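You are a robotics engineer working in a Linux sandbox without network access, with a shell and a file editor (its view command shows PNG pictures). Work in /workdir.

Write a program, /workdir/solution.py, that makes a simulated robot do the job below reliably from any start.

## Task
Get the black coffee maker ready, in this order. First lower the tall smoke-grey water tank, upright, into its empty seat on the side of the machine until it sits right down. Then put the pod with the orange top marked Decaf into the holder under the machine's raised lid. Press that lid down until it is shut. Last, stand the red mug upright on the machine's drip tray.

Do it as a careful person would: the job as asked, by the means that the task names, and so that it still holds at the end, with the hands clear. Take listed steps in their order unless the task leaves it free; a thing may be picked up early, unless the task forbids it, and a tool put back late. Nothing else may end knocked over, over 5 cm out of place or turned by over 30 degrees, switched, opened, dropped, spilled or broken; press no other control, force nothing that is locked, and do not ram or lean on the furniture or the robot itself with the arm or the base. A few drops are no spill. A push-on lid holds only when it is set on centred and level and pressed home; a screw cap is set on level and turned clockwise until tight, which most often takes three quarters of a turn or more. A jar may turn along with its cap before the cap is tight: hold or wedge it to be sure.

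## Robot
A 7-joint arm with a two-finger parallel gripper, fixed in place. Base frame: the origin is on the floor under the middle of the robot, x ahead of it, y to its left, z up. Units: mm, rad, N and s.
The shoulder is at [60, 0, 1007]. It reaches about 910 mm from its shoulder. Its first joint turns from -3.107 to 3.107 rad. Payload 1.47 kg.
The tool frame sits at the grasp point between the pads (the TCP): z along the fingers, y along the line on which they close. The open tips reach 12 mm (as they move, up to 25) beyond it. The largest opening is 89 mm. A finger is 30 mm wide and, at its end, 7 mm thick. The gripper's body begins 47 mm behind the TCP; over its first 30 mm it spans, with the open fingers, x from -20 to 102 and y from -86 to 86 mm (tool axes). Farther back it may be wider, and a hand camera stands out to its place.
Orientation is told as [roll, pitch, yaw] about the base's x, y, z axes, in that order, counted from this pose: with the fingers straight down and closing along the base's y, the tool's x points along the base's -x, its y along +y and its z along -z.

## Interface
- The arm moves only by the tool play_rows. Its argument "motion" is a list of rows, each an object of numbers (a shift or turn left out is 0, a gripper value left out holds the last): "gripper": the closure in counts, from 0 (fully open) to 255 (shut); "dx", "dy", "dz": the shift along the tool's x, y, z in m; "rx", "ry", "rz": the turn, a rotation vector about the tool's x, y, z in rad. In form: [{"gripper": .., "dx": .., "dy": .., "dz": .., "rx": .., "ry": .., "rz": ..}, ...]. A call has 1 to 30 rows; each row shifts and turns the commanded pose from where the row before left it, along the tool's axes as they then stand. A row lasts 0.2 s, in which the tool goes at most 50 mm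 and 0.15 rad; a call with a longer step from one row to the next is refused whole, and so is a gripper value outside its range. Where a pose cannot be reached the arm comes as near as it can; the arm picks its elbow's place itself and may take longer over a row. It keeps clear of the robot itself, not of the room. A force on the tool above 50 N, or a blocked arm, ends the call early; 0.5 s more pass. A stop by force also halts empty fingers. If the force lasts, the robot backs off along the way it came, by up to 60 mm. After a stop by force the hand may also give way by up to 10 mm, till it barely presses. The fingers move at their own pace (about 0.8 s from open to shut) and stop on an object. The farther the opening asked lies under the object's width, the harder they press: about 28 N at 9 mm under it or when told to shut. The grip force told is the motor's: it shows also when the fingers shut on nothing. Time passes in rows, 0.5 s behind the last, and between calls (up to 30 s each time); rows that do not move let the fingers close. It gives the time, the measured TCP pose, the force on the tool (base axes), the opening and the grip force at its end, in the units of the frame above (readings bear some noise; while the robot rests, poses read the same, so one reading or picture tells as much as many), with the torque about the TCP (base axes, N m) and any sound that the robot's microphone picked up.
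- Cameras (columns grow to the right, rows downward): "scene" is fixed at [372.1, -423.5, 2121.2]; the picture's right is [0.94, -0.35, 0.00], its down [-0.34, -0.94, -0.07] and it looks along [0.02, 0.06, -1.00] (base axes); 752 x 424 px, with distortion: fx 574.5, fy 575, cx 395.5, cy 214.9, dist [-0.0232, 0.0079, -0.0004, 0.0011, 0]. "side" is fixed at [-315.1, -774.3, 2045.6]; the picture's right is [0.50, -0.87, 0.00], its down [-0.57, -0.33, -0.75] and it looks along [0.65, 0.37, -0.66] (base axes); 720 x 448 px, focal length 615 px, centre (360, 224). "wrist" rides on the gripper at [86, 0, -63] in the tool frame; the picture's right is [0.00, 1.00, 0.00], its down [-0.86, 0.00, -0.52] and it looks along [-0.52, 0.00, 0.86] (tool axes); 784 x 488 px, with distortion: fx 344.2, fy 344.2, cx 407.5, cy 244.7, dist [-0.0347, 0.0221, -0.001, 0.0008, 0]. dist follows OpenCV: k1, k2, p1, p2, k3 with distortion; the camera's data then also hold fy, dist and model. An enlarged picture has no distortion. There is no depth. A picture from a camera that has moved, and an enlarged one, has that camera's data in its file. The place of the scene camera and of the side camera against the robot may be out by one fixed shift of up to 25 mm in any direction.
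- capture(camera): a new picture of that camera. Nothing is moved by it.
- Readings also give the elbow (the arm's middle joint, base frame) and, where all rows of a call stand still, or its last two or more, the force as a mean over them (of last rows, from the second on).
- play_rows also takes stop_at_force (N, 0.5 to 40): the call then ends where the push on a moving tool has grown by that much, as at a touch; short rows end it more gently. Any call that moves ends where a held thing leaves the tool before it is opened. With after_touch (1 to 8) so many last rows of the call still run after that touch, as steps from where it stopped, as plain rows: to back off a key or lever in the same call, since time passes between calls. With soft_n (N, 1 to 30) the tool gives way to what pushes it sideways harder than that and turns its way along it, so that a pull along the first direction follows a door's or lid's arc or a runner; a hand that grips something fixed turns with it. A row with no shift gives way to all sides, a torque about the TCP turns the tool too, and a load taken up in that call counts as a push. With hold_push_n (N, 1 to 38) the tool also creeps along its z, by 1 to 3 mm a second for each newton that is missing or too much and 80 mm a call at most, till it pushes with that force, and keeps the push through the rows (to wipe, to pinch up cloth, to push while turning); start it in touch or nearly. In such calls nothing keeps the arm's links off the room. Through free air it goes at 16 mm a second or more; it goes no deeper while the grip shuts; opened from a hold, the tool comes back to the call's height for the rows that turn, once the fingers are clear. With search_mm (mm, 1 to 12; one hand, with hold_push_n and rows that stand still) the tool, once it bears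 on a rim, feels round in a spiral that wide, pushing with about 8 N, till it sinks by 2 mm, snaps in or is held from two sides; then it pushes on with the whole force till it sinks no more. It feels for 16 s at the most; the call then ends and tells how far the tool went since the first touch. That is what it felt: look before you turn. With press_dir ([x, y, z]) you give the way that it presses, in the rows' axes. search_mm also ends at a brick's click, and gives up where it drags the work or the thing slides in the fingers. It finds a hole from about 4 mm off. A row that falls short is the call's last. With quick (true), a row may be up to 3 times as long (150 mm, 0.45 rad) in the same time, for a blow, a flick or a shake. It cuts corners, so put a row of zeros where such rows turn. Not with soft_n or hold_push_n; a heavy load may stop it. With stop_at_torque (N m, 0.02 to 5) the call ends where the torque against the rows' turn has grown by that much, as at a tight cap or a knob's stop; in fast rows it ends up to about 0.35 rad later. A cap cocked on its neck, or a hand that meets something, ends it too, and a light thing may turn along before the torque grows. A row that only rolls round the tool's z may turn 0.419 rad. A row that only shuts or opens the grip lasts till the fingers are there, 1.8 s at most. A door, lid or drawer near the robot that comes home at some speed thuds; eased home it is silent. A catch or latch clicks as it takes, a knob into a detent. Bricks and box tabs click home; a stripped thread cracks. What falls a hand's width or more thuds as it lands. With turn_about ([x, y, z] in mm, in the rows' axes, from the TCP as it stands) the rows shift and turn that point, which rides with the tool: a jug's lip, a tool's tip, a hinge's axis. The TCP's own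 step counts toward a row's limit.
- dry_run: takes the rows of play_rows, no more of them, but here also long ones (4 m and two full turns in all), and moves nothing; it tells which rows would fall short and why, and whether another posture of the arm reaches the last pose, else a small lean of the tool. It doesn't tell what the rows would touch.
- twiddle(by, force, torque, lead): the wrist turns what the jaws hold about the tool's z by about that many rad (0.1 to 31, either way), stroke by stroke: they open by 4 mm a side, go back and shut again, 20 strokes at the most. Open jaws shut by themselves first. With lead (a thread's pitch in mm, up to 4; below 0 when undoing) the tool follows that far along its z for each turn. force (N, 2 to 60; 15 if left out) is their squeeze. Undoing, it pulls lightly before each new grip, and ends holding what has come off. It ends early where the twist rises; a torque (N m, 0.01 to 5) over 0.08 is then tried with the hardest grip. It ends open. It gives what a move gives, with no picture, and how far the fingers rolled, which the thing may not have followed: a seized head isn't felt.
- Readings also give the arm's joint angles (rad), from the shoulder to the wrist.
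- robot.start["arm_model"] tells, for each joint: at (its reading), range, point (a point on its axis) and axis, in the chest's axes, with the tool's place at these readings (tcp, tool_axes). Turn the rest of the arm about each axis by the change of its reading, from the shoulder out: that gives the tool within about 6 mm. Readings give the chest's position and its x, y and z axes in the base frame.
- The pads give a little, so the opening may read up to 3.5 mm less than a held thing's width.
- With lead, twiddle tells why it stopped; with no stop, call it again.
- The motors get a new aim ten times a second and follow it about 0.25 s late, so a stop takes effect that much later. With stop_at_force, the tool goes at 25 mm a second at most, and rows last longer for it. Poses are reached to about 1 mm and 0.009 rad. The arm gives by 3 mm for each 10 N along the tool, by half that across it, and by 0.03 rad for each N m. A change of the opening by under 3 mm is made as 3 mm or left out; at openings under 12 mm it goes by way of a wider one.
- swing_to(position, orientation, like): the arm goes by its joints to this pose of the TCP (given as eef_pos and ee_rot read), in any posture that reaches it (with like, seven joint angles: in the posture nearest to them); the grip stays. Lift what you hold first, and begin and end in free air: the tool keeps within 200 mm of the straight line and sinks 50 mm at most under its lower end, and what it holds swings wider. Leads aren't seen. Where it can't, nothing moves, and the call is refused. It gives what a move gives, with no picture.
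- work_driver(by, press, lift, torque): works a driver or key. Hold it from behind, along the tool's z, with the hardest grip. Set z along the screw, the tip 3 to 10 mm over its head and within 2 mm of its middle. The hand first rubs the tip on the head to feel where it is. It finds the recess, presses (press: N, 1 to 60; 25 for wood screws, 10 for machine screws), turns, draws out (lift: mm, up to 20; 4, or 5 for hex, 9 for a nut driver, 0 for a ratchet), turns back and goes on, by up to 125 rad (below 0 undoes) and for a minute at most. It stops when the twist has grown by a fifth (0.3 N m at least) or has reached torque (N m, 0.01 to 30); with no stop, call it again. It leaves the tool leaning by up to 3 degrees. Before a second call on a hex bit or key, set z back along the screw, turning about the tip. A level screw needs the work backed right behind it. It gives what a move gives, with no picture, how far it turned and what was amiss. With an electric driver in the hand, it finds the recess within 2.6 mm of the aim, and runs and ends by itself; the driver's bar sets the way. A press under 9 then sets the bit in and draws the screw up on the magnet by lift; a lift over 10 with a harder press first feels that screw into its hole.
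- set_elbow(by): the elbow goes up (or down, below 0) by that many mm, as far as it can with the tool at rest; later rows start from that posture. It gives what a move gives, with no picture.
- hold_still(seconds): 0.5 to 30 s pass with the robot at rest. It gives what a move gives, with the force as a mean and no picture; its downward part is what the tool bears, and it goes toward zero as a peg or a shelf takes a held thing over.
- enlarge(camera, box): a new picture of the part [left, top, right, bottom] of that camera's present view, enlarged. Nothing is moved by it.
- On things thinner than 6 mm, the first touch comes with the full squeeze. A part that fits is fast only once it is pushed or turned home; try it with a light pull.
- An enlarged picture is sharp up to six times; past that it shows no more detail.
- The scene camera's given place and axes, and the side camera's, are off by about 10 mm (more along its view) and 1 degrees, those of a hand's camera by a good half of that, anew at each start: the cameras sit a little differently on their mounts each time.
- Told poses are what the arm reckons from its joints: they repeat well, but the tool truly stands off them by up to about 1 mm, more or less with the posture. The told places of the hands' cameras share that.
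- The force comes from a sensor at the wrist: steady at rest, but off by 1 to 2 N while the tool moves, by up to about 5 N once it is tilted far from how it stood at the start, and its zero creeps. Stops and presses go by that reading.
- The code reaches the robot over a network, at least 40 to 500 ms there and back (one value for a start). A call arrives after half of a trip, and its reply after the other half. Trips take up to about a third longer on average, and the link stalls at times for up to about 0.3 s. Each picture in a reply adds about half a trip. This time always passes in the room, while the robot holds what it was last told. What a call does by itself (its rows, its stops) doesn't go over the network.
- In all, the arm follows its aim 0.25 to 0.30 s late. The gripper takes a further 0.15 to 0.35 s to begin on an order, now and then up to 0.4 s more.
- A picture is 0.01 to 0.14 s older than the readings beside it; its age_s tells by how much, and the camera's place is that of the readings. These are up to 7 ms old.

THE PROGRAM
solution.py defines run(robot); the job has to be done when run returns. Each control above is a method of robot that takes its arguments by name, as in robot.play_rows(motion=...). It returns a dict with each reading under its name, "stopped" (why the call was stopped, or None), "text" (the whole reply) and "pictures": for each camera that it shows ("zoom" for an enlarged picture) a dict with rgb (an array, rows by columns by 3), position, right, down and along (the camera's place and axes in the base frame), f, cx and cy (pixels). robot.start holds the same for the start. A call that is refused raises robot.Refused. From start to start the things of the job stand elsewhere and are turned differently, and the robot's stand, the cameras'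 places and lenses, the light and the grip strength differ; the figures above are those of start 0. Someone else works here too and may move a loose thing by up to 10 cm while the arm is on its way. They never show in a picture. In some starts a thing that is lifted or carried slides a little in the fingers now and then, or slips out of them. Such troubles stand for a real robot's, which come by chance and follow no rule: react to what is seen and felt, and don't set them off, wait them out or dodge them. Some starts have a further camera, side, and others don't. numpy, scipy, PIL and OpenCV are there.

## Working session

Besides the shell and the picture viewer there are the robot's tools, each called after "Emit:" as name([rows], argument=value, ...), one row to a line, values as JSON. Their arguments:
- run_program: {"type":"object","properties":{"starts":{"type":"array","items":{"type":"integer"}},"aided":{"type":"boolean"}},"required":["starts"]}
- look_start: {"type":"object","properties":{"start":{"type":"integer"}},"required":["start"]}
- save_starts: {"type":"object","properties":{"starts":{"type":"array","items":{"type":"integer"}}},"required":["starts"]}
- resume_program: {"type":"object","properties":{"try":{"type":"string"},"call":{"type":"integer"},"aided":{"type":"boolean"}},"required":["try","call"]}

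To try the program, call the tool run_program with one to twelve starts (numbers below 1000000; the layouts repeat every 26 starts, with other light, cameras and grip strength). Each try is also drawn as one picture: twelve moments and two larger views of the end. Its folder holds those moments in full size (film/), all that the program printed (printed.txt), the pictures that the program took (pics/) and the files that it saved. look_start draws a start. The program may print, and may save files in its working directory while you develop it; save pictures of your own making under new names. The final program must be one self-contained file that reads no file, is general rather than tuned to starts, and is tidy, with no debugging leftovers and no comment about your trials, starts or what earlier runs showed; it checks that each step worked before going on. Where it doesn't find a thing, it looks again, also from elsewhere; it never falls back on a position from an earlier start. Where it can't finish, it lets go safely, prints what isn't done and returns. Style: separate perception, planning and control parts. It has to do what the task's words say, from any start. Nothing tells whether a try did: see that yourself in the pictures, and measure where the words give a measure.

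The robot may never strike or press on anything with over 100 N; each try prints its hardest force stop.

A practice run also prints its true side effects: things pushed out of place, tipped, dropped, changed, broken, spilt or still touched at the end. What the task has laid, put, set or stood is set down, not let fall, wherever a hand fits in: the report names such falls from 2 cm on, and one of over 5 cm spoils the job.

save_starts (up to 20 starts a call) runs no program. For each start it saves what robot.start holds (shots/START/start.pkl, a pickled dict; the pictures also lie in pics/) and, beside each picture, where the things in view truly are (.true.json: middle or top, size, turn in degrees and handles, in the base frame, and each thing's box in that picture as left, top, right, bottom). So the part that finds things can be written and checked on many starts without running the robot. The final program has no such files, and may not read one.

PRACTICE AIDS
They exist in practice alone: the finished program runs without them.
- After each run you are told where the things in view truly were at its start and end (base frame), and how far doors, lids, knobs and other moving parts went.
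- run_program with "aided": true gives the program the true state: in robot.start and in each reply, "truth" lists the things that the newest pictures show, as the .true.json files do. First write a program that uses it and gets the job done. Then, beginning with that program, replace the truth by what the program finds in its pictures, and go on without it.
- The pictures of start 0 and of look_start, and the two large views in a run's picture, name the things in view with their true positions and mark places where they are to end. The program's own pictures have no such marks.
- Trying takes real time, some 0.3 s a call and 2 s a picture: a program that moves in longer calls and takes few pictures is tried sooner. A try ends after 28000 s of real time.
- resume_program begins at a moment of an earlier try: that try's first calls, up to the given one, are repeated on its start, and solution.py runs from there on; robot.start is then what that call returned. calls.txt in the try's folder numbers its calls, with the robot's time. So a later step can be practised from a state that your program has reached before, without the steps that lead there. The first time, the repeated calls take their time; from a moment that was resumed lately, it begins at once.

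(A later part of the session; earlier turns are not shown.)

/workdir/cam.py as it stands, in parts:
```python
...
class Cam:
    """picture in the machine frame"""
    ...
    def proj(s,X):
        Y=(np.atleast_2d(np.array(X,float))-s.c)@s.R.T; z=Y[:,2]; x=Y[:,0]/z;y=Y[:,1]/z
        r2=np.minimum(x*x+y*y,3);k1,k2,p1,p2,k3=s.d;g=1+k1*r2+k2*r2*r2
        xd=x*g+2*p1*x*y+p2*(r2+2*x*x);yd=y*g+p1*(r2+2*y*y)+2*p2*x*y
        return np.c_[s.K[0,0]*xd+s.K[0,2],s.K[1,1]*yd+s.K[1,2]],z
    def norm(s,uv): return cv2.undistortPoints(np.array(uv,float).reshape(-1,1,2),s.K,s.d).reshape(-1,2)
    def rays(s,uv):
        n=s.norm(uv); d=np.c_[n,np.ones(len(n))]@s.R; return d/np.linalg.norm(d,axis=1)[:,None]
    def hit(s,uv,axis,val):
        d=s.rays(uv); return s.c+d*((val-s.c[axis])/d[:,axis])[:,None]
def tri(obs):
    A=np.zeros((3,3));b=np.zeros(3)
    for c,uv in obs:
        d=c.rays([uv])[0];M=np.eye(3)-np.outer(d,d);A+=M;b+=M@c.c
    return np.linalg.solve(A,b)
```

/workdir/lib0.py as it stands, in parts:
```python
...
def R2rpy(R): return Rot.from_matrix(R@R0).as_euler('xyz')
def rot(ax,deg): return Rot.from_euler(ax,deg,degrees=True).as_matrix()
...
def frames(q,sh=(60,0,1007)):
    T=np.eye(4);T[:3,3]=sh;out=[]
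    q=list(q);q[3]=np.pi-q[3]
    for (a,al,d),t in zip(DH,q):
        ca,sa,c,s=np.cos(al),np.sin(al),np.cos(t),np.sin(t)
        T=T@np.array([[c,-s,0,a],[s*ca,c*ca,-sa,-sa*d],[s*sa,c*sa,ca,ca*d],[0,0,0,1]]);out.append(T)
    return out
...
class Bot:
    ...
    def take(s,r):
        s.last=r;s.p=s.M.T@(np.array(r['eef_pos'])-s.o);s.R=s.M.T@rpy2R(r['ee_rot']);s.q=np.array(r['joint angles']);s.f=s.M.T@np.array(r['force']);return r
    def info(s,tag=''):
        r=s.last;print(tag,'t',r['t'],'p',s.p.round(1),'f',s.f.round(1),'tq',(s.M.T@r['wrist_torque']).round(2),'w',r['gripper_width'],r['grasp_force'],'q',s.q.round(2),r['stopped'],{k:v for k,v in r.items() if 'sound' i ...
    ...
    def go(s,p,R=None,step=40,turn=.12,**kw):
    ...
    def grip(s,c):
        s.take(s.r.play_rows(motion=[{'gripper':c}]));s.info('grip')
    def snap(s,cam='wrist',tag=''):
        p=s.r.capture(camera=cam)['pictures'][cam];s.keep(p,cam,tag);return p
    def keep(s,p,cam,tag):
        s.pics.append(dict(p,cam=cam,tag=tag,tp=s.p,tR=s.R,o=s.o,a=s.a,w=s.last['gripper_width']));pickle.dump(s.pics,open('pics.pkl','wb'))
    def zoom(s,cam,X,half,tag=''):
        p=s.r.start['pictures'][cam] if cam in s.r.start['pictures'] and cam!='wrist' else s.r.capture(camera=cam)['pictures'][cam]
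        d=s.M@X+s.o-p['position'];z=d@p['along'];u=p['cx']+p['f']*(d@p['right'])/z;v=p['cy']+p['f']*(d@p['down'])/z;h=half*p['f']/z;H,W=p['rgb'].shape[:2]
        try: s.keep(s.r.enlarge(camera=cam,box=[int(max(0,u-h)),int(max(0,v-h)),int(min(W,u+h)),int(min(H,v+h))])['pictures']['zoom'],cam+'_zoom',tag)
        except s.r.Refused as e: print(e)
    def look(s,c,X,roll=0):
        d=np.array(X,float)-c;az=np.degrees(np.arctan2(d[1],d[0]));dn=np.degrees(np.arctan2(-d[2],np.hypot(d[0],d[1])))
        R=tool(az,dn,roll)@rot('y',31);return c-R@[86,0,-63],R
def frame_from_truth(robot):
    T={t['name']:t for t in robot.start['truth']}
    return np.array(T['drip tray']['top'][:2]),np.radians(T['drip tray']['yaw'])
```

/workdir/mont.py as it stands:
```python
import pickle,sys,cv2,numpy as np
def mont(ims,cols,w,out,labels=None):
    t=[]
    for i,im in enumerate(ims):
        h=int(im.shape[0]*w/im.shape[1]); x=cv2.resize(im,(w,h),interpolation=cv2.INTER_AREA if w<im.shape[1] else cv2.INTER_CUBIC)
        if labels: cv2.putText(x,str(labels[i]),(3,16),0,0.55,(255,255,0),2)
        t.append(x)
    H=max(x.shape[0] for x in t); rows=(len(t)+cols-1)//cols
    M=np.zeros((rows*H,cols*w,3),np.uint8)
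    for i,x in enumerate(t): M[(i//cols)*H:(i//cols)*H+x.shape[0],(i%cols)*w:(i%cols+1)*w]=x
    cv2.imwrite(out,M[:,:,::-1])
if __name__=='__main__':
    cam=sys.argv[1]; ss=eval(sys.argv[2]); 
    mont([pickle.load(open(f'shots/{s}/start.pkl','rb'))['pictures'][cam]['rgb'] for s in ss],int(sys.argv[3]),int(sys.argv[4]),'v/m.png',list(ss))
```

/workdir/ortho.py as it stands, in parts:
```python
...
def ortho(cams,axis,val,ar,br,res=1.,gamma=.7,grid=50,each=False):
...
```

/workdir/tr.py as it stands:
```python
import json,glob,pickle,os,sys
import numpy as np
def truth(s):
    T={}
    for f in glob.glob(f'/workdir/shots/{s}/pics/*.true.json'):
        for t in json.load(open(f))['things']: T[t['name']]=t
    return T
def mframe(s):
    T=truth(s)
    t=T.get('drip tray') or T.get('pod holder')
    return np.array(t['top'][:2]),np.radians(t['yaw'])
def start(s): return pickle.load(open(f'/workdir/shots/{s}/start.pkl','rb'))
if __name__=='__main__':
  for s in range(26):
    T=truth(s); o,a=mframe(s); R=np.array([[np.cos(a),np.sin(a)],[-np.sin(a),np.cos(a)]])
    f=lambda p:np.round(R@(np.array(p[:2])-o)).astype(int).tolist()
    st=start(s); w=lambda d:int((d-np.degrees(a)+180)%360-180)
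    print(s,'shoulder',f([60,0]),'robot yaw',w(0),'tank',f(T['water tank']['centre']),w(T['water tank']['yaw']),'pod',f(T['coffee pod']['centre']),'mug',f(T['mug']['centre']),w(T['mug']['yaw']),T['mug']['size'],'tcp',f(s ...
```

```bash
cd /workdir; cat > e1.py <<'E'
def run(robot):
    b=Bot(robot,*frame_from_truth(robot))
    def sw(q):
        F=frames(q)[6];p=F[:3,3]+150*F[:3,2]
        b.take(robot.swing_to(position=p.tolist(),orientation=R2rpy(F[:3,:3]).tolist(),like=list(q)));b.info('sw')
    sw([0.4,-.3,0,1.8,0,1.5,0])
    cam=b.M.T@(robot.start['pictures']['side']['position']-b.o);print(cam)
    P=np.array([150,-330,1150.]);v=cam-P;v/=np.linalg.norm(v)
    z=np.array([.5,.6,-.6]);z-=v*(z@v);z/=np.linalg.norm(z)
    y=v*np.sign(np.cross(v,z)[2]);R=np.c_[np.cross(y,z),y,z]
    b.go(P,R);b.zoom('side',P-60*z,110,'prof');b.zoom('side',P-200*z,260,'prof')
    R2=max([R@rot('z',90),R@rot('z',-90)],key=lambda r:r[:,0]@v)
    b.go(P,R2);b.zoom('side',P-60*z,110,'open');b.snap(tag='open')
    b.grip(128);b.zoom('side',P-60*z,110,'half');b.snap(tag='half')
    b.grip(255);b.zoom('side',P-60*z,110,'shut');b.snap(tag='shut');b.grip(0)
    V=[([0,-380,1420],[0,0,1100]),([130,-330,1380],[100,0,1050]),([150,-230,1250],[60,0,1100]),([30,-230,1250],[0,0,1150]),([40,-280,1130],[0,0,1060]),([60,-230,1370],[20,0,1130]),([-40,-150,1450],[-30,20,1100]),([-130,-80,1450],[-110,20,1100]),([-260,-100,1400],[-90,100,1100]),([-340,0,1330],[-90,100,1100]),([-360,0,1180],[-90,120,1050]),([-280,60,1130],[-110,150,930]),([-360,-50,1200],[-90,120,1050]),([-330,-250,1250],[-100,-20,1050]),([-120,-300,1380],[-110,-50,1100]),([150,-200,1350],[200,-100,950]),([150,-250,1150],[250,-100,950]),([100,-330,1080],[250,-120,950])]
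    for c,X in V:
        b.go(*b.look(np.array(c),X));b.snap()
        b.keep(robot.enlarge(camera='wrist',box=[212,110,604,354])['pictures']['zoom'],'wrist_zoom','')
E
cat lib0.py e1.py > solution.py
```

```text
(no output)
```

Emit:
run_program(starts=[21], aided=true)

```text
start 21: the program ran to its end; ended at 58 s after 68 calls; force stops 0; side effects: none; picture: runs/008_start21/film.png
truly, at the start (base frame, mm): water tank middle [270.0, 540.0, 1040.0], turned 0.0 degrees; water tank seat top [262.0, 772.0, 935.0], turned 0.0 degrees; coffee pod middle [534.0, 501.0, 936.0], turned -172.0 degrees; pod holder top [380.0, 615.0, 1130.0], turned 0.0 degrees; pod lid middle [380.0, 637.0, 1240.0], turned to 61.9 degrees (shut 0.0, open 75.0); mug middle [657.0, 487.0, 963.0], turned 160.0 degrees; drip tray top [380.0, 615.0, 935.0], turned 0.0 degrees
truly, at the end (base frame, mm): water tank middle [270.0, 540.0, 1040.0], turned 0.0 degrees; water tank seat top [262.0, 772.0, 935.0], turned 0.0 degrees; coffee pod middle [534.0, 501.0, 936.0], turned -172.0 degrees; pod holder top [380.0, 615.0, 1130.0], turned 0.0 degrees; pod lid middle [380.0, 637.0, 1240.0], turned to 61.9 degrees (shut 0.0, open 75.0); mug middle [657.0, 487.0, 963.0], turned 160.0 degrees; drip tray top [380.0, 615.0, 935.0], turned 0.0 degrees; coffee drawer middle [458.0, 697.0, 779.0], slid to 0.0 (shut 0.0, open 444.0); pod coffee maker middle [341.0, 705.0, 1062.0], turned 0.0 degrees; coffee pod middle [583.0, 775.0, 940.0], turned -110.0 degrees; coffee pod box middle [587.0, 775.0, 1035.0], turned 90.0 degrees; chip clip middle [781.0, 689.0, 920.0], turned 100.0 degrees; chip clip jaw middle [792.0, 691.0, 927.0], turned to -0.0 degrees (shut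 0.0, open 24.0)
truly, parts that move: pod lid turns from 0 (shut) to 75 (open) degrees: 61.9 at the start, 61.9 to 61.9 on the way, 61.9 at the end; large cup button slides from 0 (shut) to 2 (open) mm: -0 at the start, -0 to -0 on the way, -0 at the end; small cup button slides from 0 (shut) to 2 (open) mm: -0 at the start, -0 to -0 on the way, -0 at the end; coffee maker power button slides from 0 (shut) to 2 (open) mm: -0 at the start, -0 to -0 on the way, -0 at the end; radio power button slides from 0 (shut) to 2 (open) mm: -0 at the start, -0 to -0 on the way, -0 at the end; disc play button slides from 0 (shut) to 2 (open) mm: -0 at the start, -0 to -0 on the way, -0 at the end; coffee drawer slides from 0 (shut) to 444 (open) mm: 0 at the start, 0 to 0 on the way, 0 at the end; chip clip jaw turns from 0 (shut) to 24 (open) degrees: -0 at the start, -0 to -0 on the way, -0 at the end
247e+03] f [ 0.8 -0.6 -0.7] tq [0.12 0.02 0.12] w 88.4 0.1 q [ 1.58 -0.96 -0.74  2.18  0.47  0.66 -1.06] None {}
go t 21.9 p [ 125.8 -287.4 1281.3] f [ 0.8 -0.8 -0.2] tq [0.06 0.03 0.1 ] w 88.4 0.2 q [ 2.08 -0.78 -1.26  1.74  0.44  0.86 -1.24] None {}
go t 23.9 p [ 127.  -172.5 1164. ] f [ 0.7 -0.2 -0.6] tq [0.09 0.03 0.09] w 88.4 0.2 q [ 2.59 -1.13 -1.53  1.66  0.44  0.82 -1.57] None {}
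go t 25.6 p [  20.9 -158.5 1173.7] f [ 0.1 -0.9 -1.4] tq [0.17 0.04 0.01] w 88.4 0.0 q [ 2.46 -1.34 -1.23  2.25  0.66  0.07 -1.82] None {}
go t 27.4 p [  27.1 -194.  1066. ] f [-0.4 -0.6 -1.2] tq [ 0.15  0.06 -0.07] w 88.4 0.0 q [ 2.35 -1.75 -1.45  2.38  0.52  0.16 -2.09] None {}
go t 29.7 p [  53.7 -191.4 1271.1] f [ 1.  -0.6 -0.5] tq [0.09 0.06 0.12] w 88.4 0.1 q [ 2.21 -0.69 -1.22  1.83  0.5   0.71 -1.23] None {}
go t 32.4 p [ -38.5 -145.2 1344.2] f [ 0.8 -0.6  0. ] tq [0.05 0.07 0.11] w 88.4 0.0 q [ 1.83 -0.32 -0.76  1.64  0.28  0.85 -0.6 ] None {}
go t 34.2 p [-132.4  -91.6 1343.9] f [ 0.9 -0.3  0.1] tq [0.03 0.1  0.1 ] w 88.4 0.1 q [ 1.74 -0.17 -0.48  1.5   0.04  0.98 -0.15] None {}
go t 36.5 p [-238.5  -74.5 1298.4] f [-0.7 -1.1 -0.9] tq [ 0.16 -0.09  0.01] w 88.4 0.0 q [ 1.4  -0.31  0.18  1.94 -1.12  0.73  1.31] None {}
go t 38.6 p [-295.7   17.8 1235.9] f [-2.  -1.3 -1.5] tq [ 0.14 -0.23  0.06] w 88.4 0.0 q [ 1.58  0.4   0.47  1.35 -1.57  1.64  1.72] None {}
go t 40.5 p [-292.2   29.8 1100.4] f [-2.7 -1.  -2.5] tq [ 0.15 -0.24 -0.04] w 88.4 0.0 q [ 1.63  0.53  0.37  1.66 -1.86  1.72  2.14] None {}
go t 42.4 p [-247.    78.2 1031.3] f [-1.8 -1.1 -1.3] tq [ 0.14 -0.2   0.01] w 88.4 0.2 q [ 1.44  0.59  0.44  1.53 -1.66  1.34  2.03] None {}
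go t 45.1 p [-299.3  -10.9 1120.6] f [-2.4 -1.  -2.1] tq [ 0.16 -0.19 -0.07] w 88.4 0.0 q [ 1.54  0.28  0.44  1.94 -1.85  1.56  2.2 ] None {}
go t 48.4 p [-286.9 -197.9 1162.5] f [-1.4 -1.  -1.4] tq [ 0.17 -0.12 -0.06] w 88.4 0.0 q [-0.1   0.9   2.43  2.66 -2.02  1.93  1.88] None {}
go t 50.9 p [-119.9 -265.  1279.3] f [ 1.  -0.3 -0.5] tq [0.09 0.04 0.12] w 88.4 0.1 q [-0.44  1.74  2.61  2.34 -1.43  1.24  0.42] None {}
go t 53.4 p [ 145.5 -213.1 1242.7] f [ 0.2 -0.3  0. ] tq [0.03 0.03 0.01] w 88.4 0.1 q [-0.29  1.31  2.31  1.51 -1.51  1.52  0.25] None {}
go t 55.4 p [ 169.2 -219.5 1050.8] f [ 0.1 -0.6 -0.4] tq [0.1  0.   0.02] w 88.4 0.0 q [-0.72  1.72  1.79  2.13 -2.23  0.69  0.65] None {}
go t 57.4 p [ 140.1 -273.8  997.9] f [-1.4 -1.2 -1.4] tq [ 0.19 -0.09 -0.07] w 88.4 0.1 q [-0.98  2.03  1.54  2.26 -2.95  0.34  0.95] None {}
```

```bash
cd /workdir; cat > ba.py <<'E'
import pickle,numpy as np,cv2,itertools,sys
from cam import *
from scipy.optimize import least_squares
from scipy.sparse import lil_matrix
def ba(pics,free=True):
    cams=[Cam(p,p['o'],p['a']) for p in pics]
    sift=cv2.SIFT_create(2500,contrastThreshold=0.02);F=[]
    for c in cams:
        kp,de=sift.detectAndCompute(cv2.cvtColor(c.rgb,cv2.COLOR_RGB2GRAY),None)
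        uv=np.array([k.pt for k in kp])-.25;F.append((uv,np.sqrt(de/de.sum(1)[:,None]),c.rays(uv)))
    par={}
    def find(x):
        while par.setdefault(x,x)!=x: x=par[x]
        return x
    for i,j in itertools.combinations(range(len(cams)),2):
        if cams[i].R[2]@cams[j].R[2]<0.6: continue
        S=F[i][1]@F[j][1].T;b=S.argmax(1);v=S.max(1);S2=S.copy();S2[np.arange(len(b)),b]=0
        ok=(np.sqrt(2-2*v+1e-6)<0.7*np.sqrt(2-2*S2.max(1)))&(S.argmax(0)[b]==np.arange(len(b)))
        a=np.nonzero(ok)[0];b=b[ok];t=cams[j].c-cams[i].c
        if np.linalg.norm(t)>1:
            nn=np.cross(F[i][2][a],t);ok=np.abs((nn*F[j][2][b]).sum(1))/np.linalg.norm(nn,axis=1)<.015
        else: ok=np.linalg.norm(F[i][2][a]-F[j][2][b],axis=1)<.003
        for x,y in zip(a[ok],b[ok]): par[find((i,x))]=find((j,y))
    tr={}
    for k in list(par): tr.setdefault(find(k),[]).append(k)
    P=[];O=[]
    for t in tr.values():
        if len(t)<3 or len({i for i,_ in t})<len(t): continue
        D=np.array([F[i][2][k] for i,k in t])
        if (D@D.T).min()>0.99: continue
        X=tri([(cams[i],F[i][0][k]) for i,k in t])
        e=[np.linalg.norm(cams[i].proj(X)[0][0]-F[i][0][k])/cams[i].K[0,0] for i,k in t]
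        if max(e)>.025 or min(cams[i].proj(X)[1][0] for i,k in t)<130: continue
        for i,k in t: O.append((i,len(P),*cams[i].norm([F[i][0][k]])[0]))
        P.append(X)
    O=np.array(O);P=np.array(P);ci=O[:,0].astype(int);pi=O[:,1].astype(int);n=len(cams);print(len(P),len(O))
    R0=np.array([c.R for c in cams]);C0=np.array([c.c for c in cams]);f=np.array([c.K[0,0] for c in cams])
    _,gi=np.unique(np.round(C0/3),axis=0,return_inverse=True);m=gi.max()+1
    def pose(x):
        d=x[:6]+x[6:6+6*m].reshape(m,6)[gi]*free
        return Rot.from_rotvec(d[:,:3]/1000).as_matrix()@R0,C0+np.einsum('nji,nj->ni',R0,d[:,3:])
    def res(x):
        R,C=pose(x);X=x[6+6*m:].reshape(-1,3)
        Y=np.einsum('nij,nj->ni',R[ci],X[pi]-C[ci]);e=(Y[:,:2]/Y[:,2:]-O[:,2:])*f[ci,None]/.3
        return np.r_[e.ravel(),x[:6]/15,(x[6:6+6*m].reshape(m,6)/[1,1,1,.4,.4,.4]).ravel()]
    S=lil_matrix((2*len(O)+6*m+6,6*m+6+P.size),dtype=int);r=np.arange(len(O))
    for a in range(2):
        for b in range(6): S[2*r+a,6+6*gi[ci]+b]=1;S[2*r+a,b]=1
        for b in range(3): S[2*r+a,6+6*m+3*pi+b]=1
    S[2*len(O)+np.arange(6*m+6),np.arange(6*m+6)]=1
    s=least_squares(res,np.r_[np.zeros(6*m+6),P.ravel()],jac_sparsity=S,loss='soft_l1',max_nfev=200,x_scale='jac')
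    print('res',np.median(np.abs(s.fun[:2*len(O)]))*.3,'handeye',s.x[:6].round(2),'per view',s.x[6:6+6*m].reshape(m,6).std(0).round(2))
    for c,R,C in zip(cams,*pose(s.x)): c.R=R;c.c=C
    return cams,s.x[6+6*m:].reshape(-1,3),s.x[:6]
if __name__=='__main__':
    A=pickle.load(open(sys.argv[1],'rb'));pics=[p for p in A if p['cam'].startswith('wrist') and not p['tag']]
    pickle.dump(ba(pics),open(sys.argv[2],'wb'))
E
time python3 ba.py runs/008_start21/pics.pkl ba8.pkl; python3 -c "
from mont import *;from cam import *
C,P,h=pickle.load(open('ba8.pkl','rb'))
h=P[(P[:,2]>1340)&(P[:,0]>-150)&(P[:,0]<700)];print(np.percentile(h[:,1],[5,25,50,75,95]),len(h))
g=lambda x:(255*(x/255.)**0.6).astype(np.uint8)
I=[5,9,13,15,19,21,23,27,35]
mont([g(C[i].rgb) for i in I],3,660,'v/m.png',I)"
```

```text
492 2395
res 0.15205113150016286 handeye [ 6.56 -2.82 -6.02  1.42  2.29 -2.95] per view [1.19 1.86 1.05 0.49 0.39 0.78]
real	0m5.944s
user	0m7.189s
sys	0m0.368s
Traceback (most recent call last):
  File "<string>", line 4, in <module>
    h=P[(P[:,2]>1340)&(P[:,0]>-150)&(P[:,0]<700)];print(np.percentile(h[:,1],[5,25,50,75,95]),len(h))
                                                        ~~~~~~~~~~~~~^^^^^^^^^^^^^^^^^^^^^^^^
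IndexError: index -1 is out of bounds for axis 0 with size 0
```

View /workdir/v/m.png

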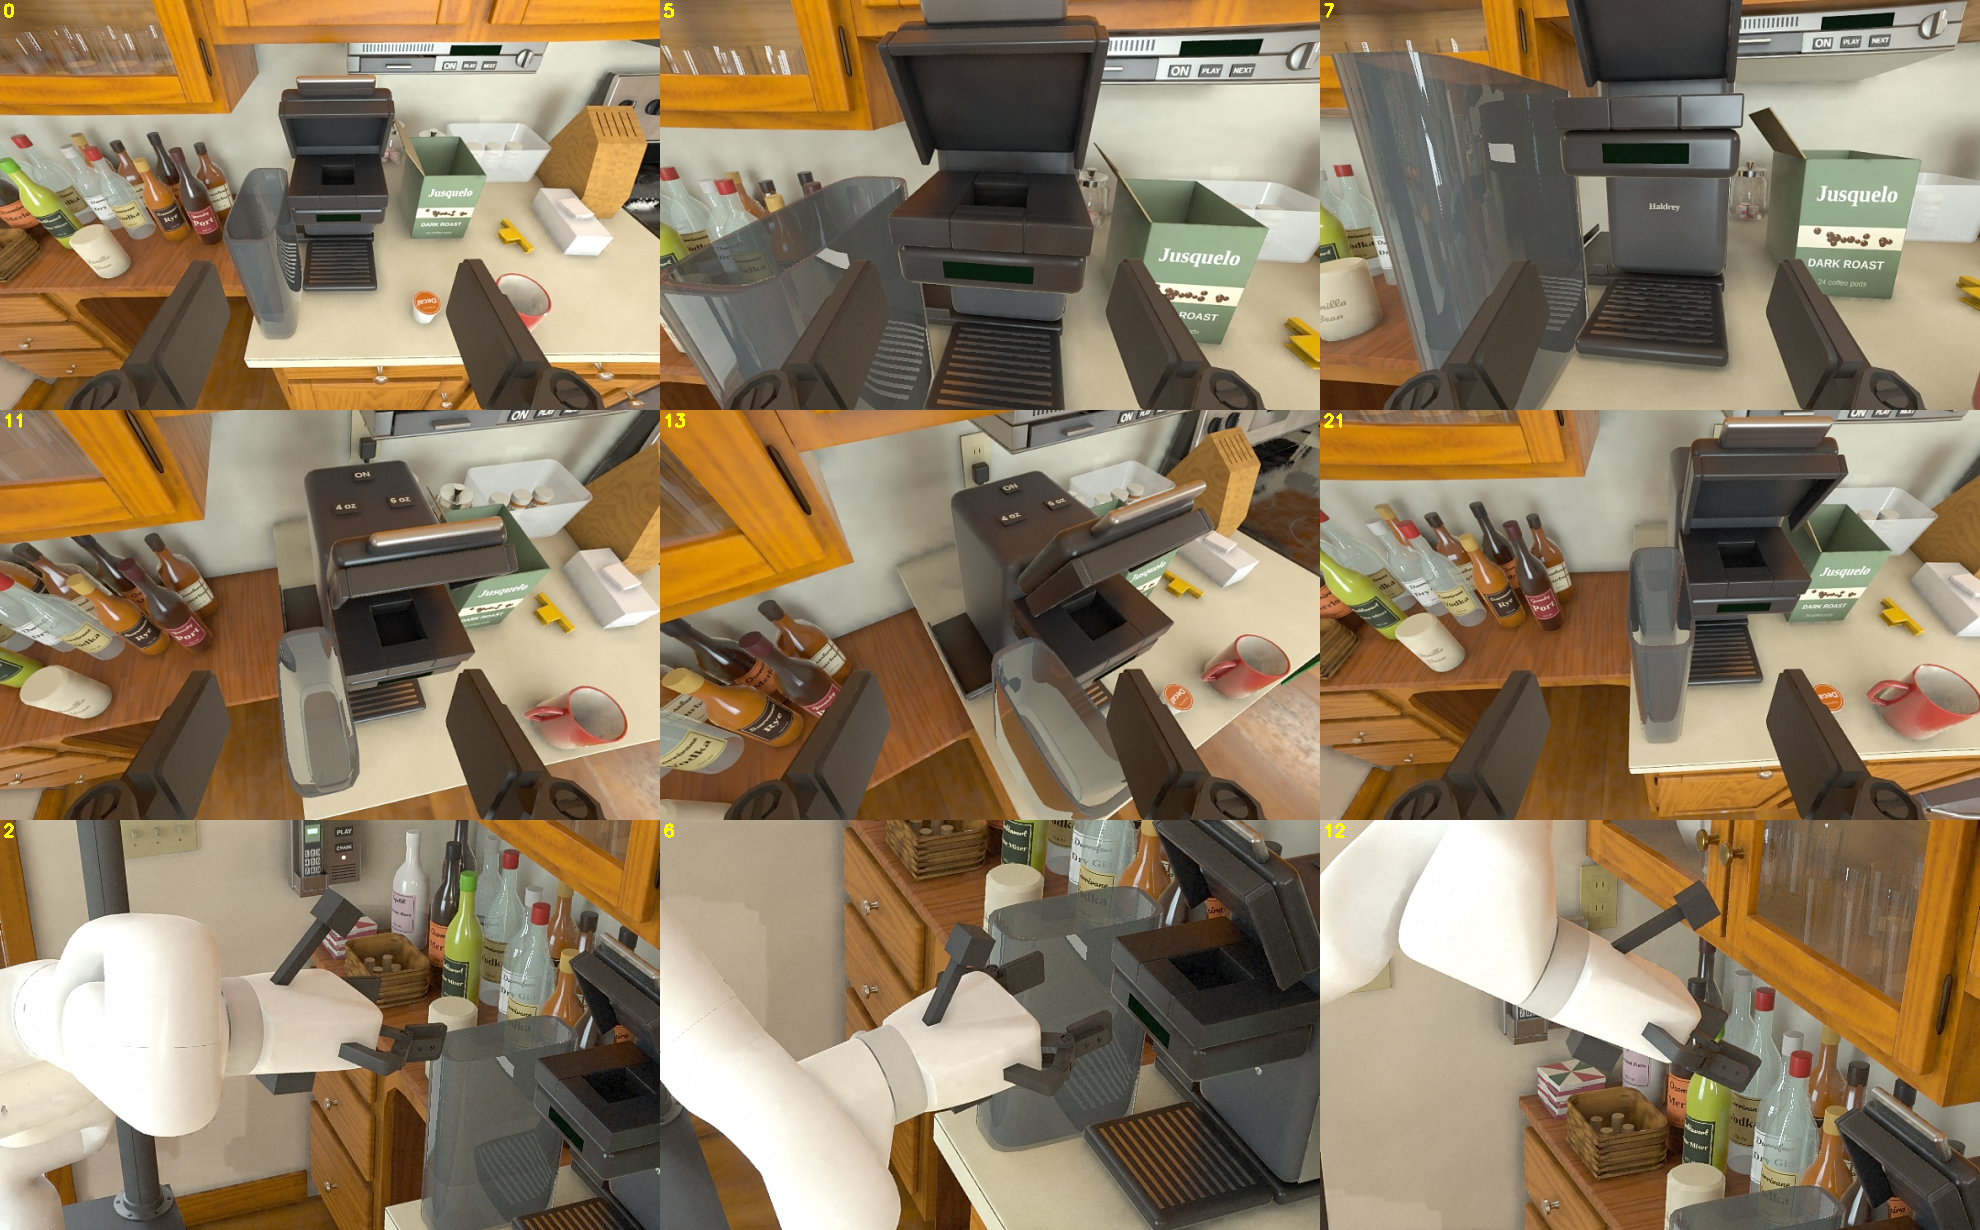

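```bash
cd /workdir; python3 - <<'E'
s=open('ba.py').read()
s=s.replace("    s=least_squares(res,np.r_[np.zeros(6*m+6),P.ravel()],jac_sparsity=S,loss='soft_l1',max_nfev=200,x_scale='jac')\n","    s=gn(res,np.r_[np.zeros(6*m+6),P.ravel()],S,2*len(O))\n")
s=s.replace("def ba(","""def gn(res,x,S,nr,it=25):
    from scipy.optimize._numdiff import approx_derivative,group_columns
    from scipy.sparse import diags,identity
    from scipy.sparse.linalg import spsolve
    from types import SimpleNamespace
    S=S.tocsr();G=group_columns(S)
    for i in range(it):
        r=res(x);J=approx_derivative(res,x,method='2-point',abs_step=1e-4,sparsity=(S,G));w=np.ones(len(r));w[:nr]=1/(1+(r[:nr]/max(1.5,20*.6**i))**2)
        x=x-spsolve((J.T@diags(w)@J+1e-5*identity(len(x))).tocsc(),J.T@(w*r))
    return SimpleNamespace(x=x,fun=res(x))
def ba(""")
open('ba.py','w').write(s)
E
python3 ba.py runs/008_start21/pics.pkl ba8.pkl; python3 -c "
from mont import *;from cam import *
C,P,h=pickle.load(open('ba8.pkl','rb'))
print(P[(abs(P[:,0])<60)&(P[:,2]>1190)&(P[:,1]>100)&(P[:,1]<260)].round(1))
g=lambda x:(255*(x/255.)**0.6).astype(np.uint8)
I=[5,9,13,15,19,21,23,27,35]
mont([g(C[i].rgb) for i in I],3,660,'v/m.png',I)"
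```

```text
492 2395
res 0.13063001734895174 handeye [ 6.62 -2.73 -5.23  1.13  2.45 -2.89] per view [0.85 1.16 0.84 0.33 0.23 0.48]
[[  44.4  237.4 1276.1]
 [  41.7  233.3 1248.6]
 [ -46.5  145.6 1215. ]]
```

View /workdir/v/m.png

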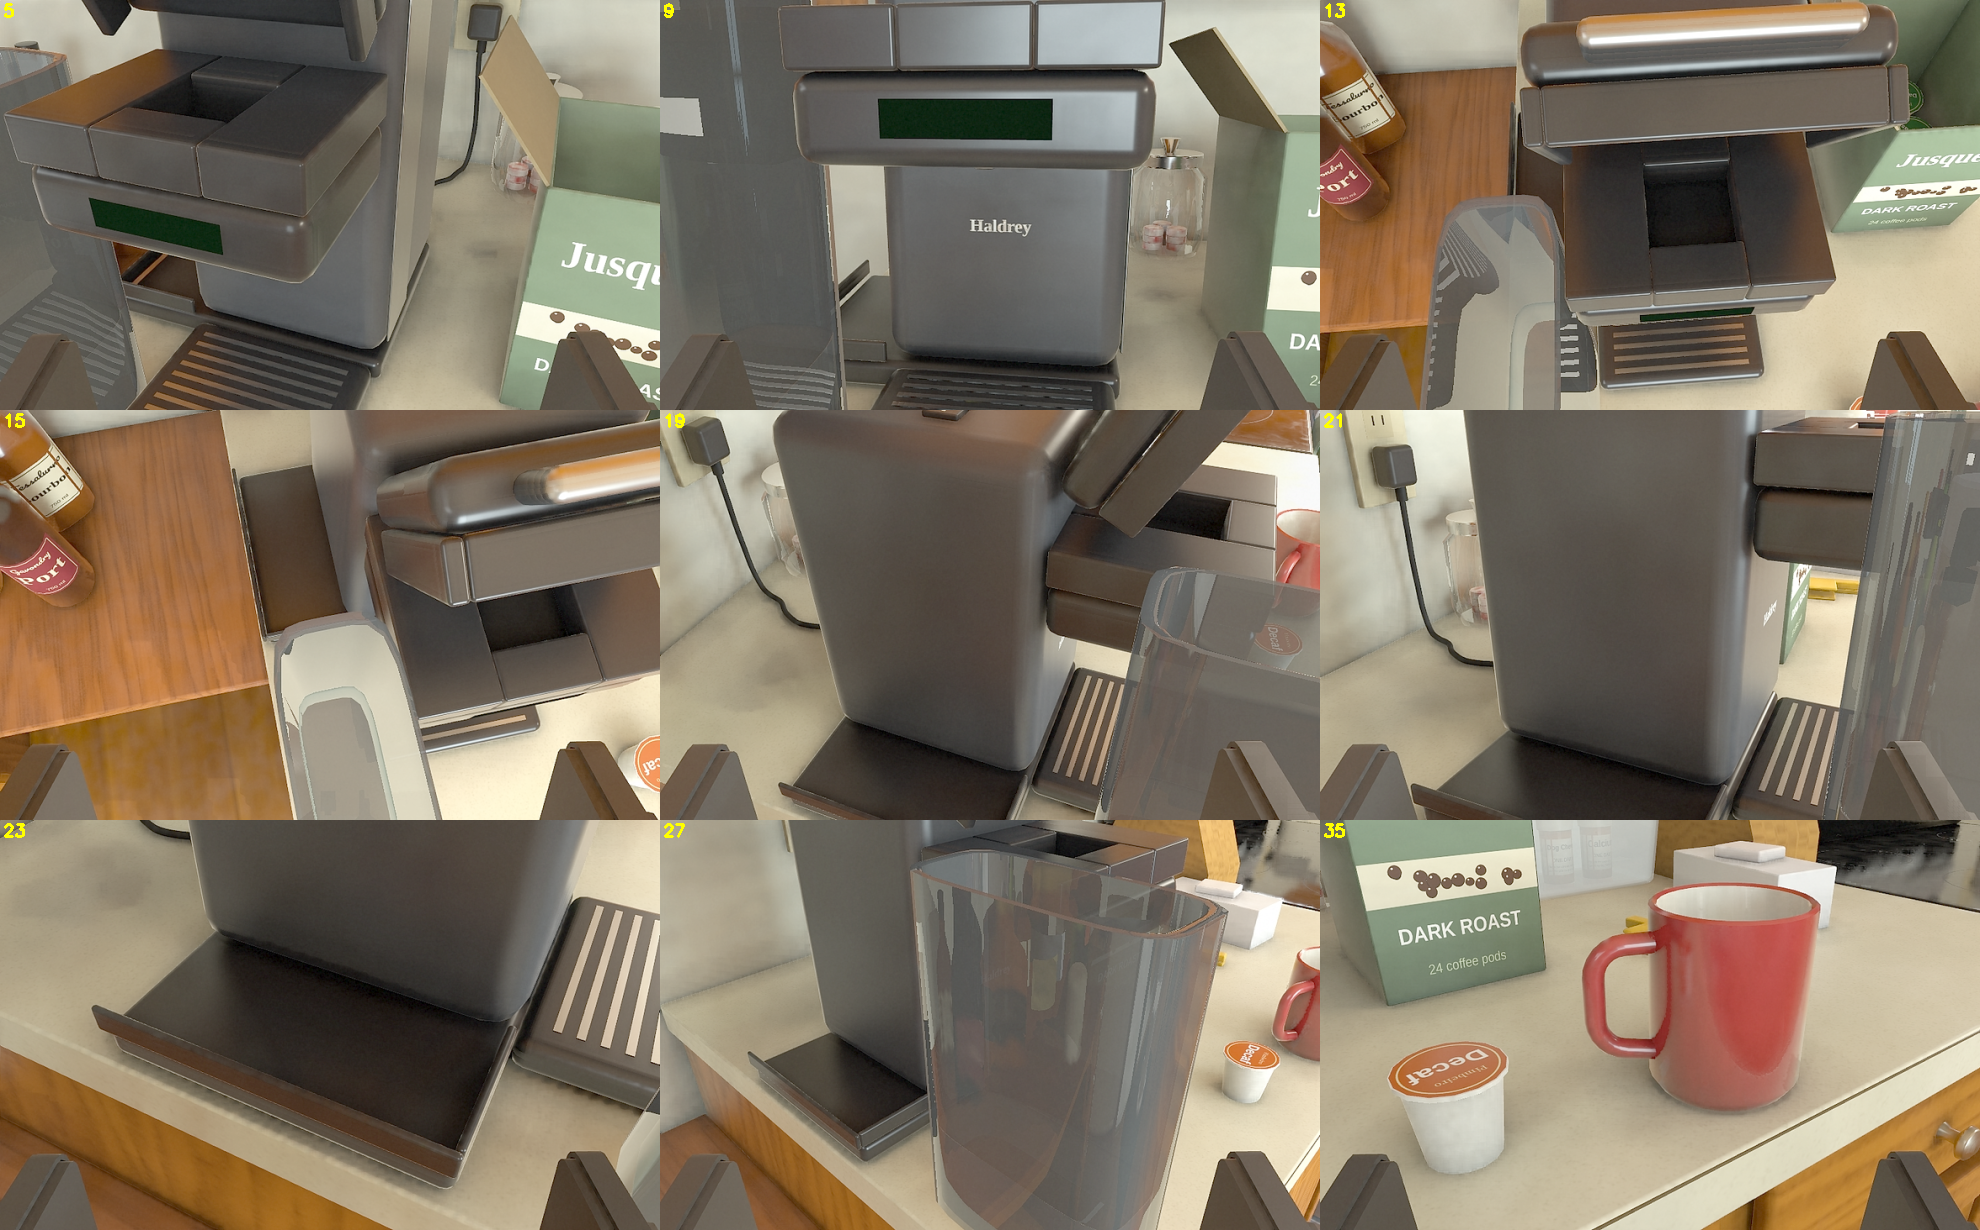

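```bash
cd /workdir; cat > t2.py <<'E'
from ortho import *
C,P,h=pickle.load(open('ba8.pkl','rb'));I=[5,9,13,15,19,21,23,27,35]
def ob(u,v):
    i=I[int(v//410)*3+int(u//660)];return C[i],((u%660+.5)*784/660-.5,(v%410+.5)*784/660-.5)
def T(name,*pts):
    o=[ob(*p) for p in pts];X=tri(o);print(name,X.round(1),[round(float(np.linalg.norm(c.proj(X)[0][0]-uv)),1) for c,uv in o])
T('disp TL',(89,198),(878,98.5));T('disp BR',(221,254),(1052,140),(1754,317));T('disp TR',(220,225),(1052,99));T('disp BL',(93,226),(878,140),(1639,321))
T('hole FL',(125,110),(1649,247),(490,651));T('hole FR',(226,124),(1744,241),(588,632))
T('hole BL',(193,73),(1644,167));T('hole BR',(279,85),(1730,161))
T('head top FR',(300,155),(1835,280),(1164,3));T('head top FL',(4,116),(1566,299),(779,6))
T('lip back top',(779,783),(1411,785),(93,1006),(748,1051));T('lip front top',(461,1153),(859,1133))
T('plate back left',(127,1007),(795,784));T('seat corner bottom',(455,1188),(866,1161))
T('skirt back low L',(1133,538),(1133,538)) if 0 else 0
T('skirt front low L',(1523,144),(458,603))
T('skirt front top L',(1524,88),(462,537))
for n,p,ax,v in [('skirt back low',(1133,538),0,-79),('skirt back top',(1098,513),0,-79),('lid back',(1063,483),0,-75),('body back top',(776,425),0,-76),('body front',(1045,465),0,-76),('head low',(1048,632),0,-74),('head mid',(1047,585),0,-76),('head mid',(1754,488),0,-76),('head low',(1757,558),0,-74),('head low',(975,167),1,-52),('plate-body back',(218,936),2,935),('plate-body fr',(505,1020),2,935),('tank rim',(912,870),2,1165),('tank rim',(1228,910),2,1165),('tank rim',(1060,921),2,1165)]:
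    c,uv=ob(*p);print(n,c.hit([uv],ax,v).round(1))
E
python3 t2.py; python3 -W ignore -c "
from ortho import *
C,P,h=pickle.load(open('ba8.pkl','rb'))
a=ortho([C[18]],0,-77,(-90,270),(1030,1330),.5,.6,20,True)[0]
b=ortho([C[6]],1,-56,(-120,120),(1030,1330),.5,.6,20,True)[0]
c=ortho([C[23]],2,935,(-180,-40),(40,290),.4,.5,20,True)[0][:600]
d=ortho([C[10]],2,935,(-100,100),(-80,220),.5,.5,20,True)[0]
cv2.imwrite('v/m.png',np.hstack([a,b,c,d])[...,::-1])"
```

```text
disp TL [ -37.7  -54.5 1120.4] [0.7, 0.8]
disp BR [  32.5  -56.1 1105.8] [2.0, 2.8, 1.8]
disp TR [  31.7  -53.7 1120.4] [0.7, 0.8]
disp BL [ -39.   -53.7 1104.2] [2.3, 0.7, 1.8]
hole FL [ -30.4  -25.5 1154.7] [2.7, 1.3, 1.0]
hole FR [  24.   -26.  1155.6] [2.5, 0.7, 1.4]
hole BL [ -28.6   27.9 1156.3] [2.1, 1.8]
hole BR [  23.5   28.  1155.9] [0.7, 0.6]
head top FR [  70.5  -52.1 1156.5] [7.2, 1.8, 6.5]
head top FL [ -77.1  -53.2 1155.7] [2.2, 0.8, 2.1]
lip back top [-161.3  245.   951.9] [0.5, 1.6, 1.7, 1.1]
lip front top [-158.4   67.9  952.3] [3.0, 1.4]
plate back left [-153.5  234.7  947.7] [4.9, 3.0]
seat corner bottom [-156.5   66.4  923.4] [0.2, 0.1]
skirt front low L [ -76.9  -31.  1274.4] [2.4, 2.8]
skirt front top L [ -74.2  -14.1 1286.7] [4.9, 5.8]
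skirt back low [[ -79.    21.7 1175.2]]
skirt back top [[ -79.    41.3 1185.6]]
lid back [[ -75.    62.  1196.7]]
body back top [[ -76.   237.8 1202.7]]
body front [[ -76.    71.9 1205.2]]
head low [[ -74.    63.2 1094.2]]
head mid [[ -76.    65.8 1131.6]]
head mid [[ -76.    66.2 1129.5]]
head low [[ -74.    62.4 1093.4]]
head low [[ 9.0000e-01 -5.2000e+01  1.0933e+03]]
plate-body back [[-72.2 239.9 935. ]]
plate-body fr [[-64.4  74.3 935. ]]
tank rim [[-138.     1.7 1165. ]]
tank rim [[ -85.3 -150.7 1165. ]]
tank rim [[-146.6 -105.5 1165. ]]
```

View /workdir/v/m.png

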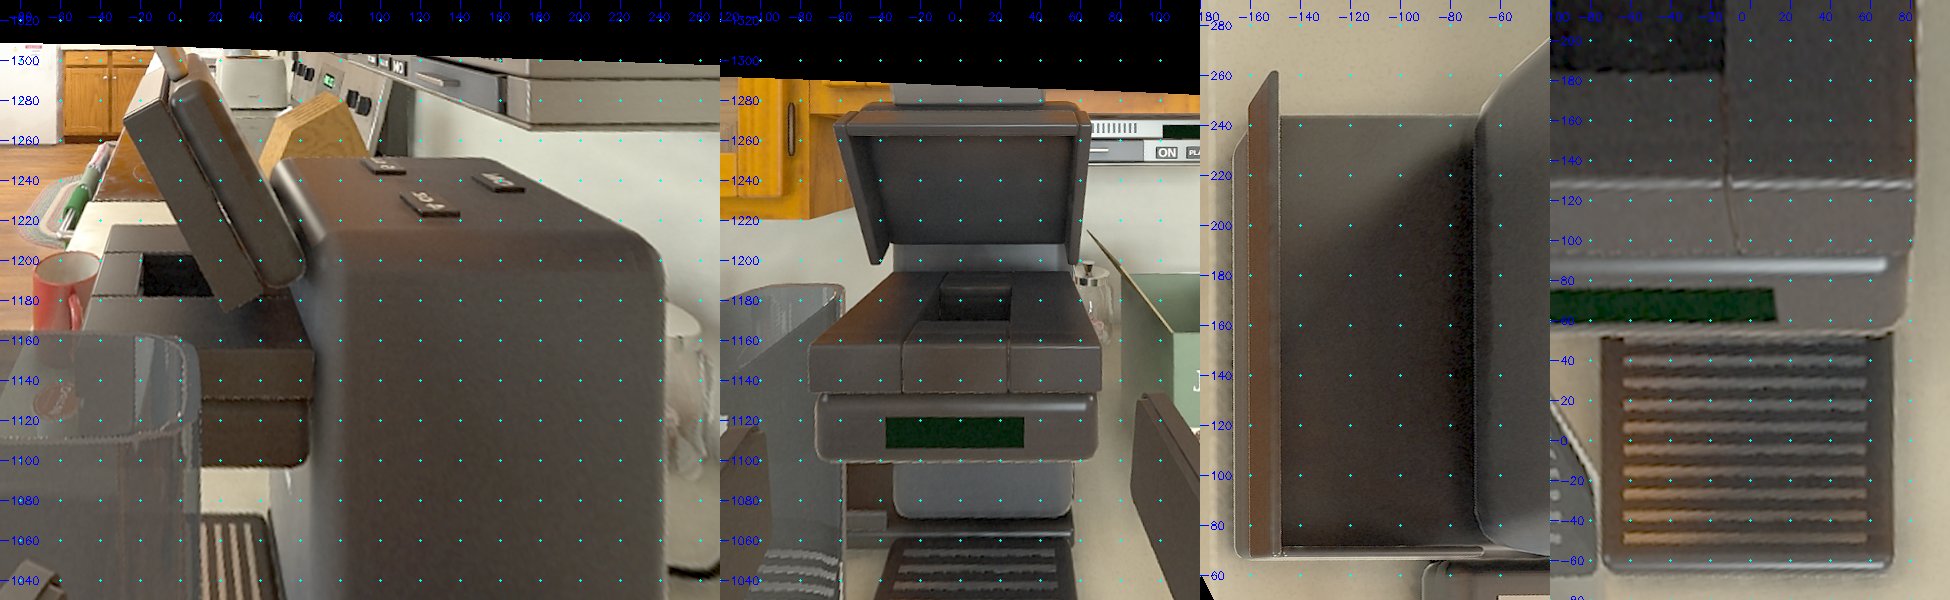

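```bash
cd /workdir; cat > t3.py <<'E'
from ortho import *
A=pickle.load(open('runs/008_start21/pics.pkl','rb'))
C,P,n=pickle.load(open('sfm.pkl','rb'));ref=C[(21,'side')]
def tc(p,use=None):
    c=Cam(p,p['o'],p['a'])
    if use: c.R=use.R.copy();c.c=use.c.copy()
    c.c=p['tR'].T@(c.c-p['tp']);c.R=c.R@p['tR'];return c
print([(p['cam'],p['tag'],p['w']) for p in A[:9]])
a=ortho([tc(A[0],ref)],1,0,(-90,130),(-200,50),.45,.7,20,True)[0]
b=ortho([tc(A[1],ref)],1,0,(-220,200),(-450,50),.9,1.5,50,True)[0]
c=ortho([tc(A[2],ref)],0,0,(-100,100),(-200,50),.45,.7,20,True)[0]
d=ortho([tc(A[6],ref)],0,0,(-100,100),(-200,50),.45,.7,20,True)[0]
cv2.imwrite('v/m.png',np.hstack([a,b,c,d])[...,::-1])
E
python3 -W ignore t3.py
```

```text
[('side_zoom', 'prof', 88.8), ('side_zoom', 'prof', 88.8), ('side_zoom', 'open', 88.8), ('wrist', 'open', 88.8), ('side_zoom', 'half', 44.3), ('wrist', 'half', 44.3), ('side_zoom', 'shut', 0.0), ('wrist', 'shut', 0.0), ('wrist', '', 88.4)]
```

View /workdir/v/m.png

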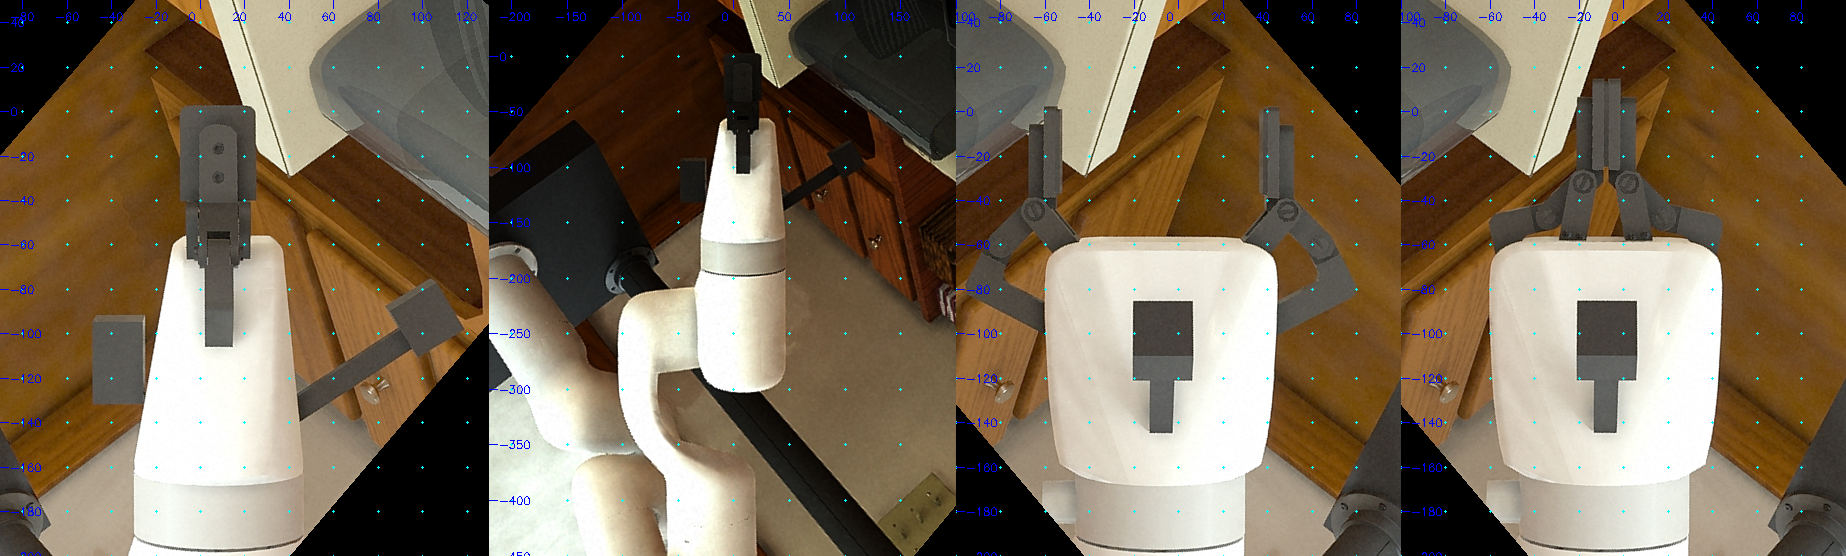

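```bash
cd /workdir; cat > t3.py <<'E'
from ortho import *
from tr import *
C,P,n=pickle.load(open('sfm.pkl','rb'))
def base(k):
    import copy
    c=copy.copy(C[k]);o,a=mframe(k[0]);M=Rot.from_euler('z',a).as_matrix();c.c=M@c.c+[o[0],o[1],0];c.R=c.R@M.T;return c
sc=[base(k) for k,m in zip(C,n) if k[1]=='scene' and m>100]
sd=[base(k) for k,m in zip(C,n) if k[1]=='side' and m>50]
a=ortho(sc+sd,2,740,(-400,400),(-400,400),1.4,.6,100)
b=ortho([base((14,'side'))],0,-130,(-350,450),(700,1900),2.1,.6,100,True)[0]
c=ortho([base((13,'side'))],1,150,(-450,450),(700,1900),2.1,.6,100,True)[0]
print(base((14,'side')).c,base((13,'side')).c)
cv2.imwrite('v/m.png',np.hstack([a[:571],b[:571],c[:571]])[...,::-1])
ob=lambda s,u,v:(base((s,'side')),((u%480)*1.5,(v%298)*1.5))
print(tri([ob(14,672,912),ob(13,72,938),ob(10,558,628),ob(9,68,642),ob(2,548,90),ob(3,1068,35)]))
print(tri([ob(14,672,930),ob(13,72,958),ob(10,560,648),ob(9,70,668),ob(2,545,120),ob(3,1068,62)]))
E
python3 -W ignore t3.py
```

```text
[1060.90794898   17.52092195 1732.22155175] [1083.10640989 -594.83719426 1602.36442015]
[ -78.19877313  184.10567668 1551.88219839]
[ -69.00084211  168.1458424  1491.15907268]
```

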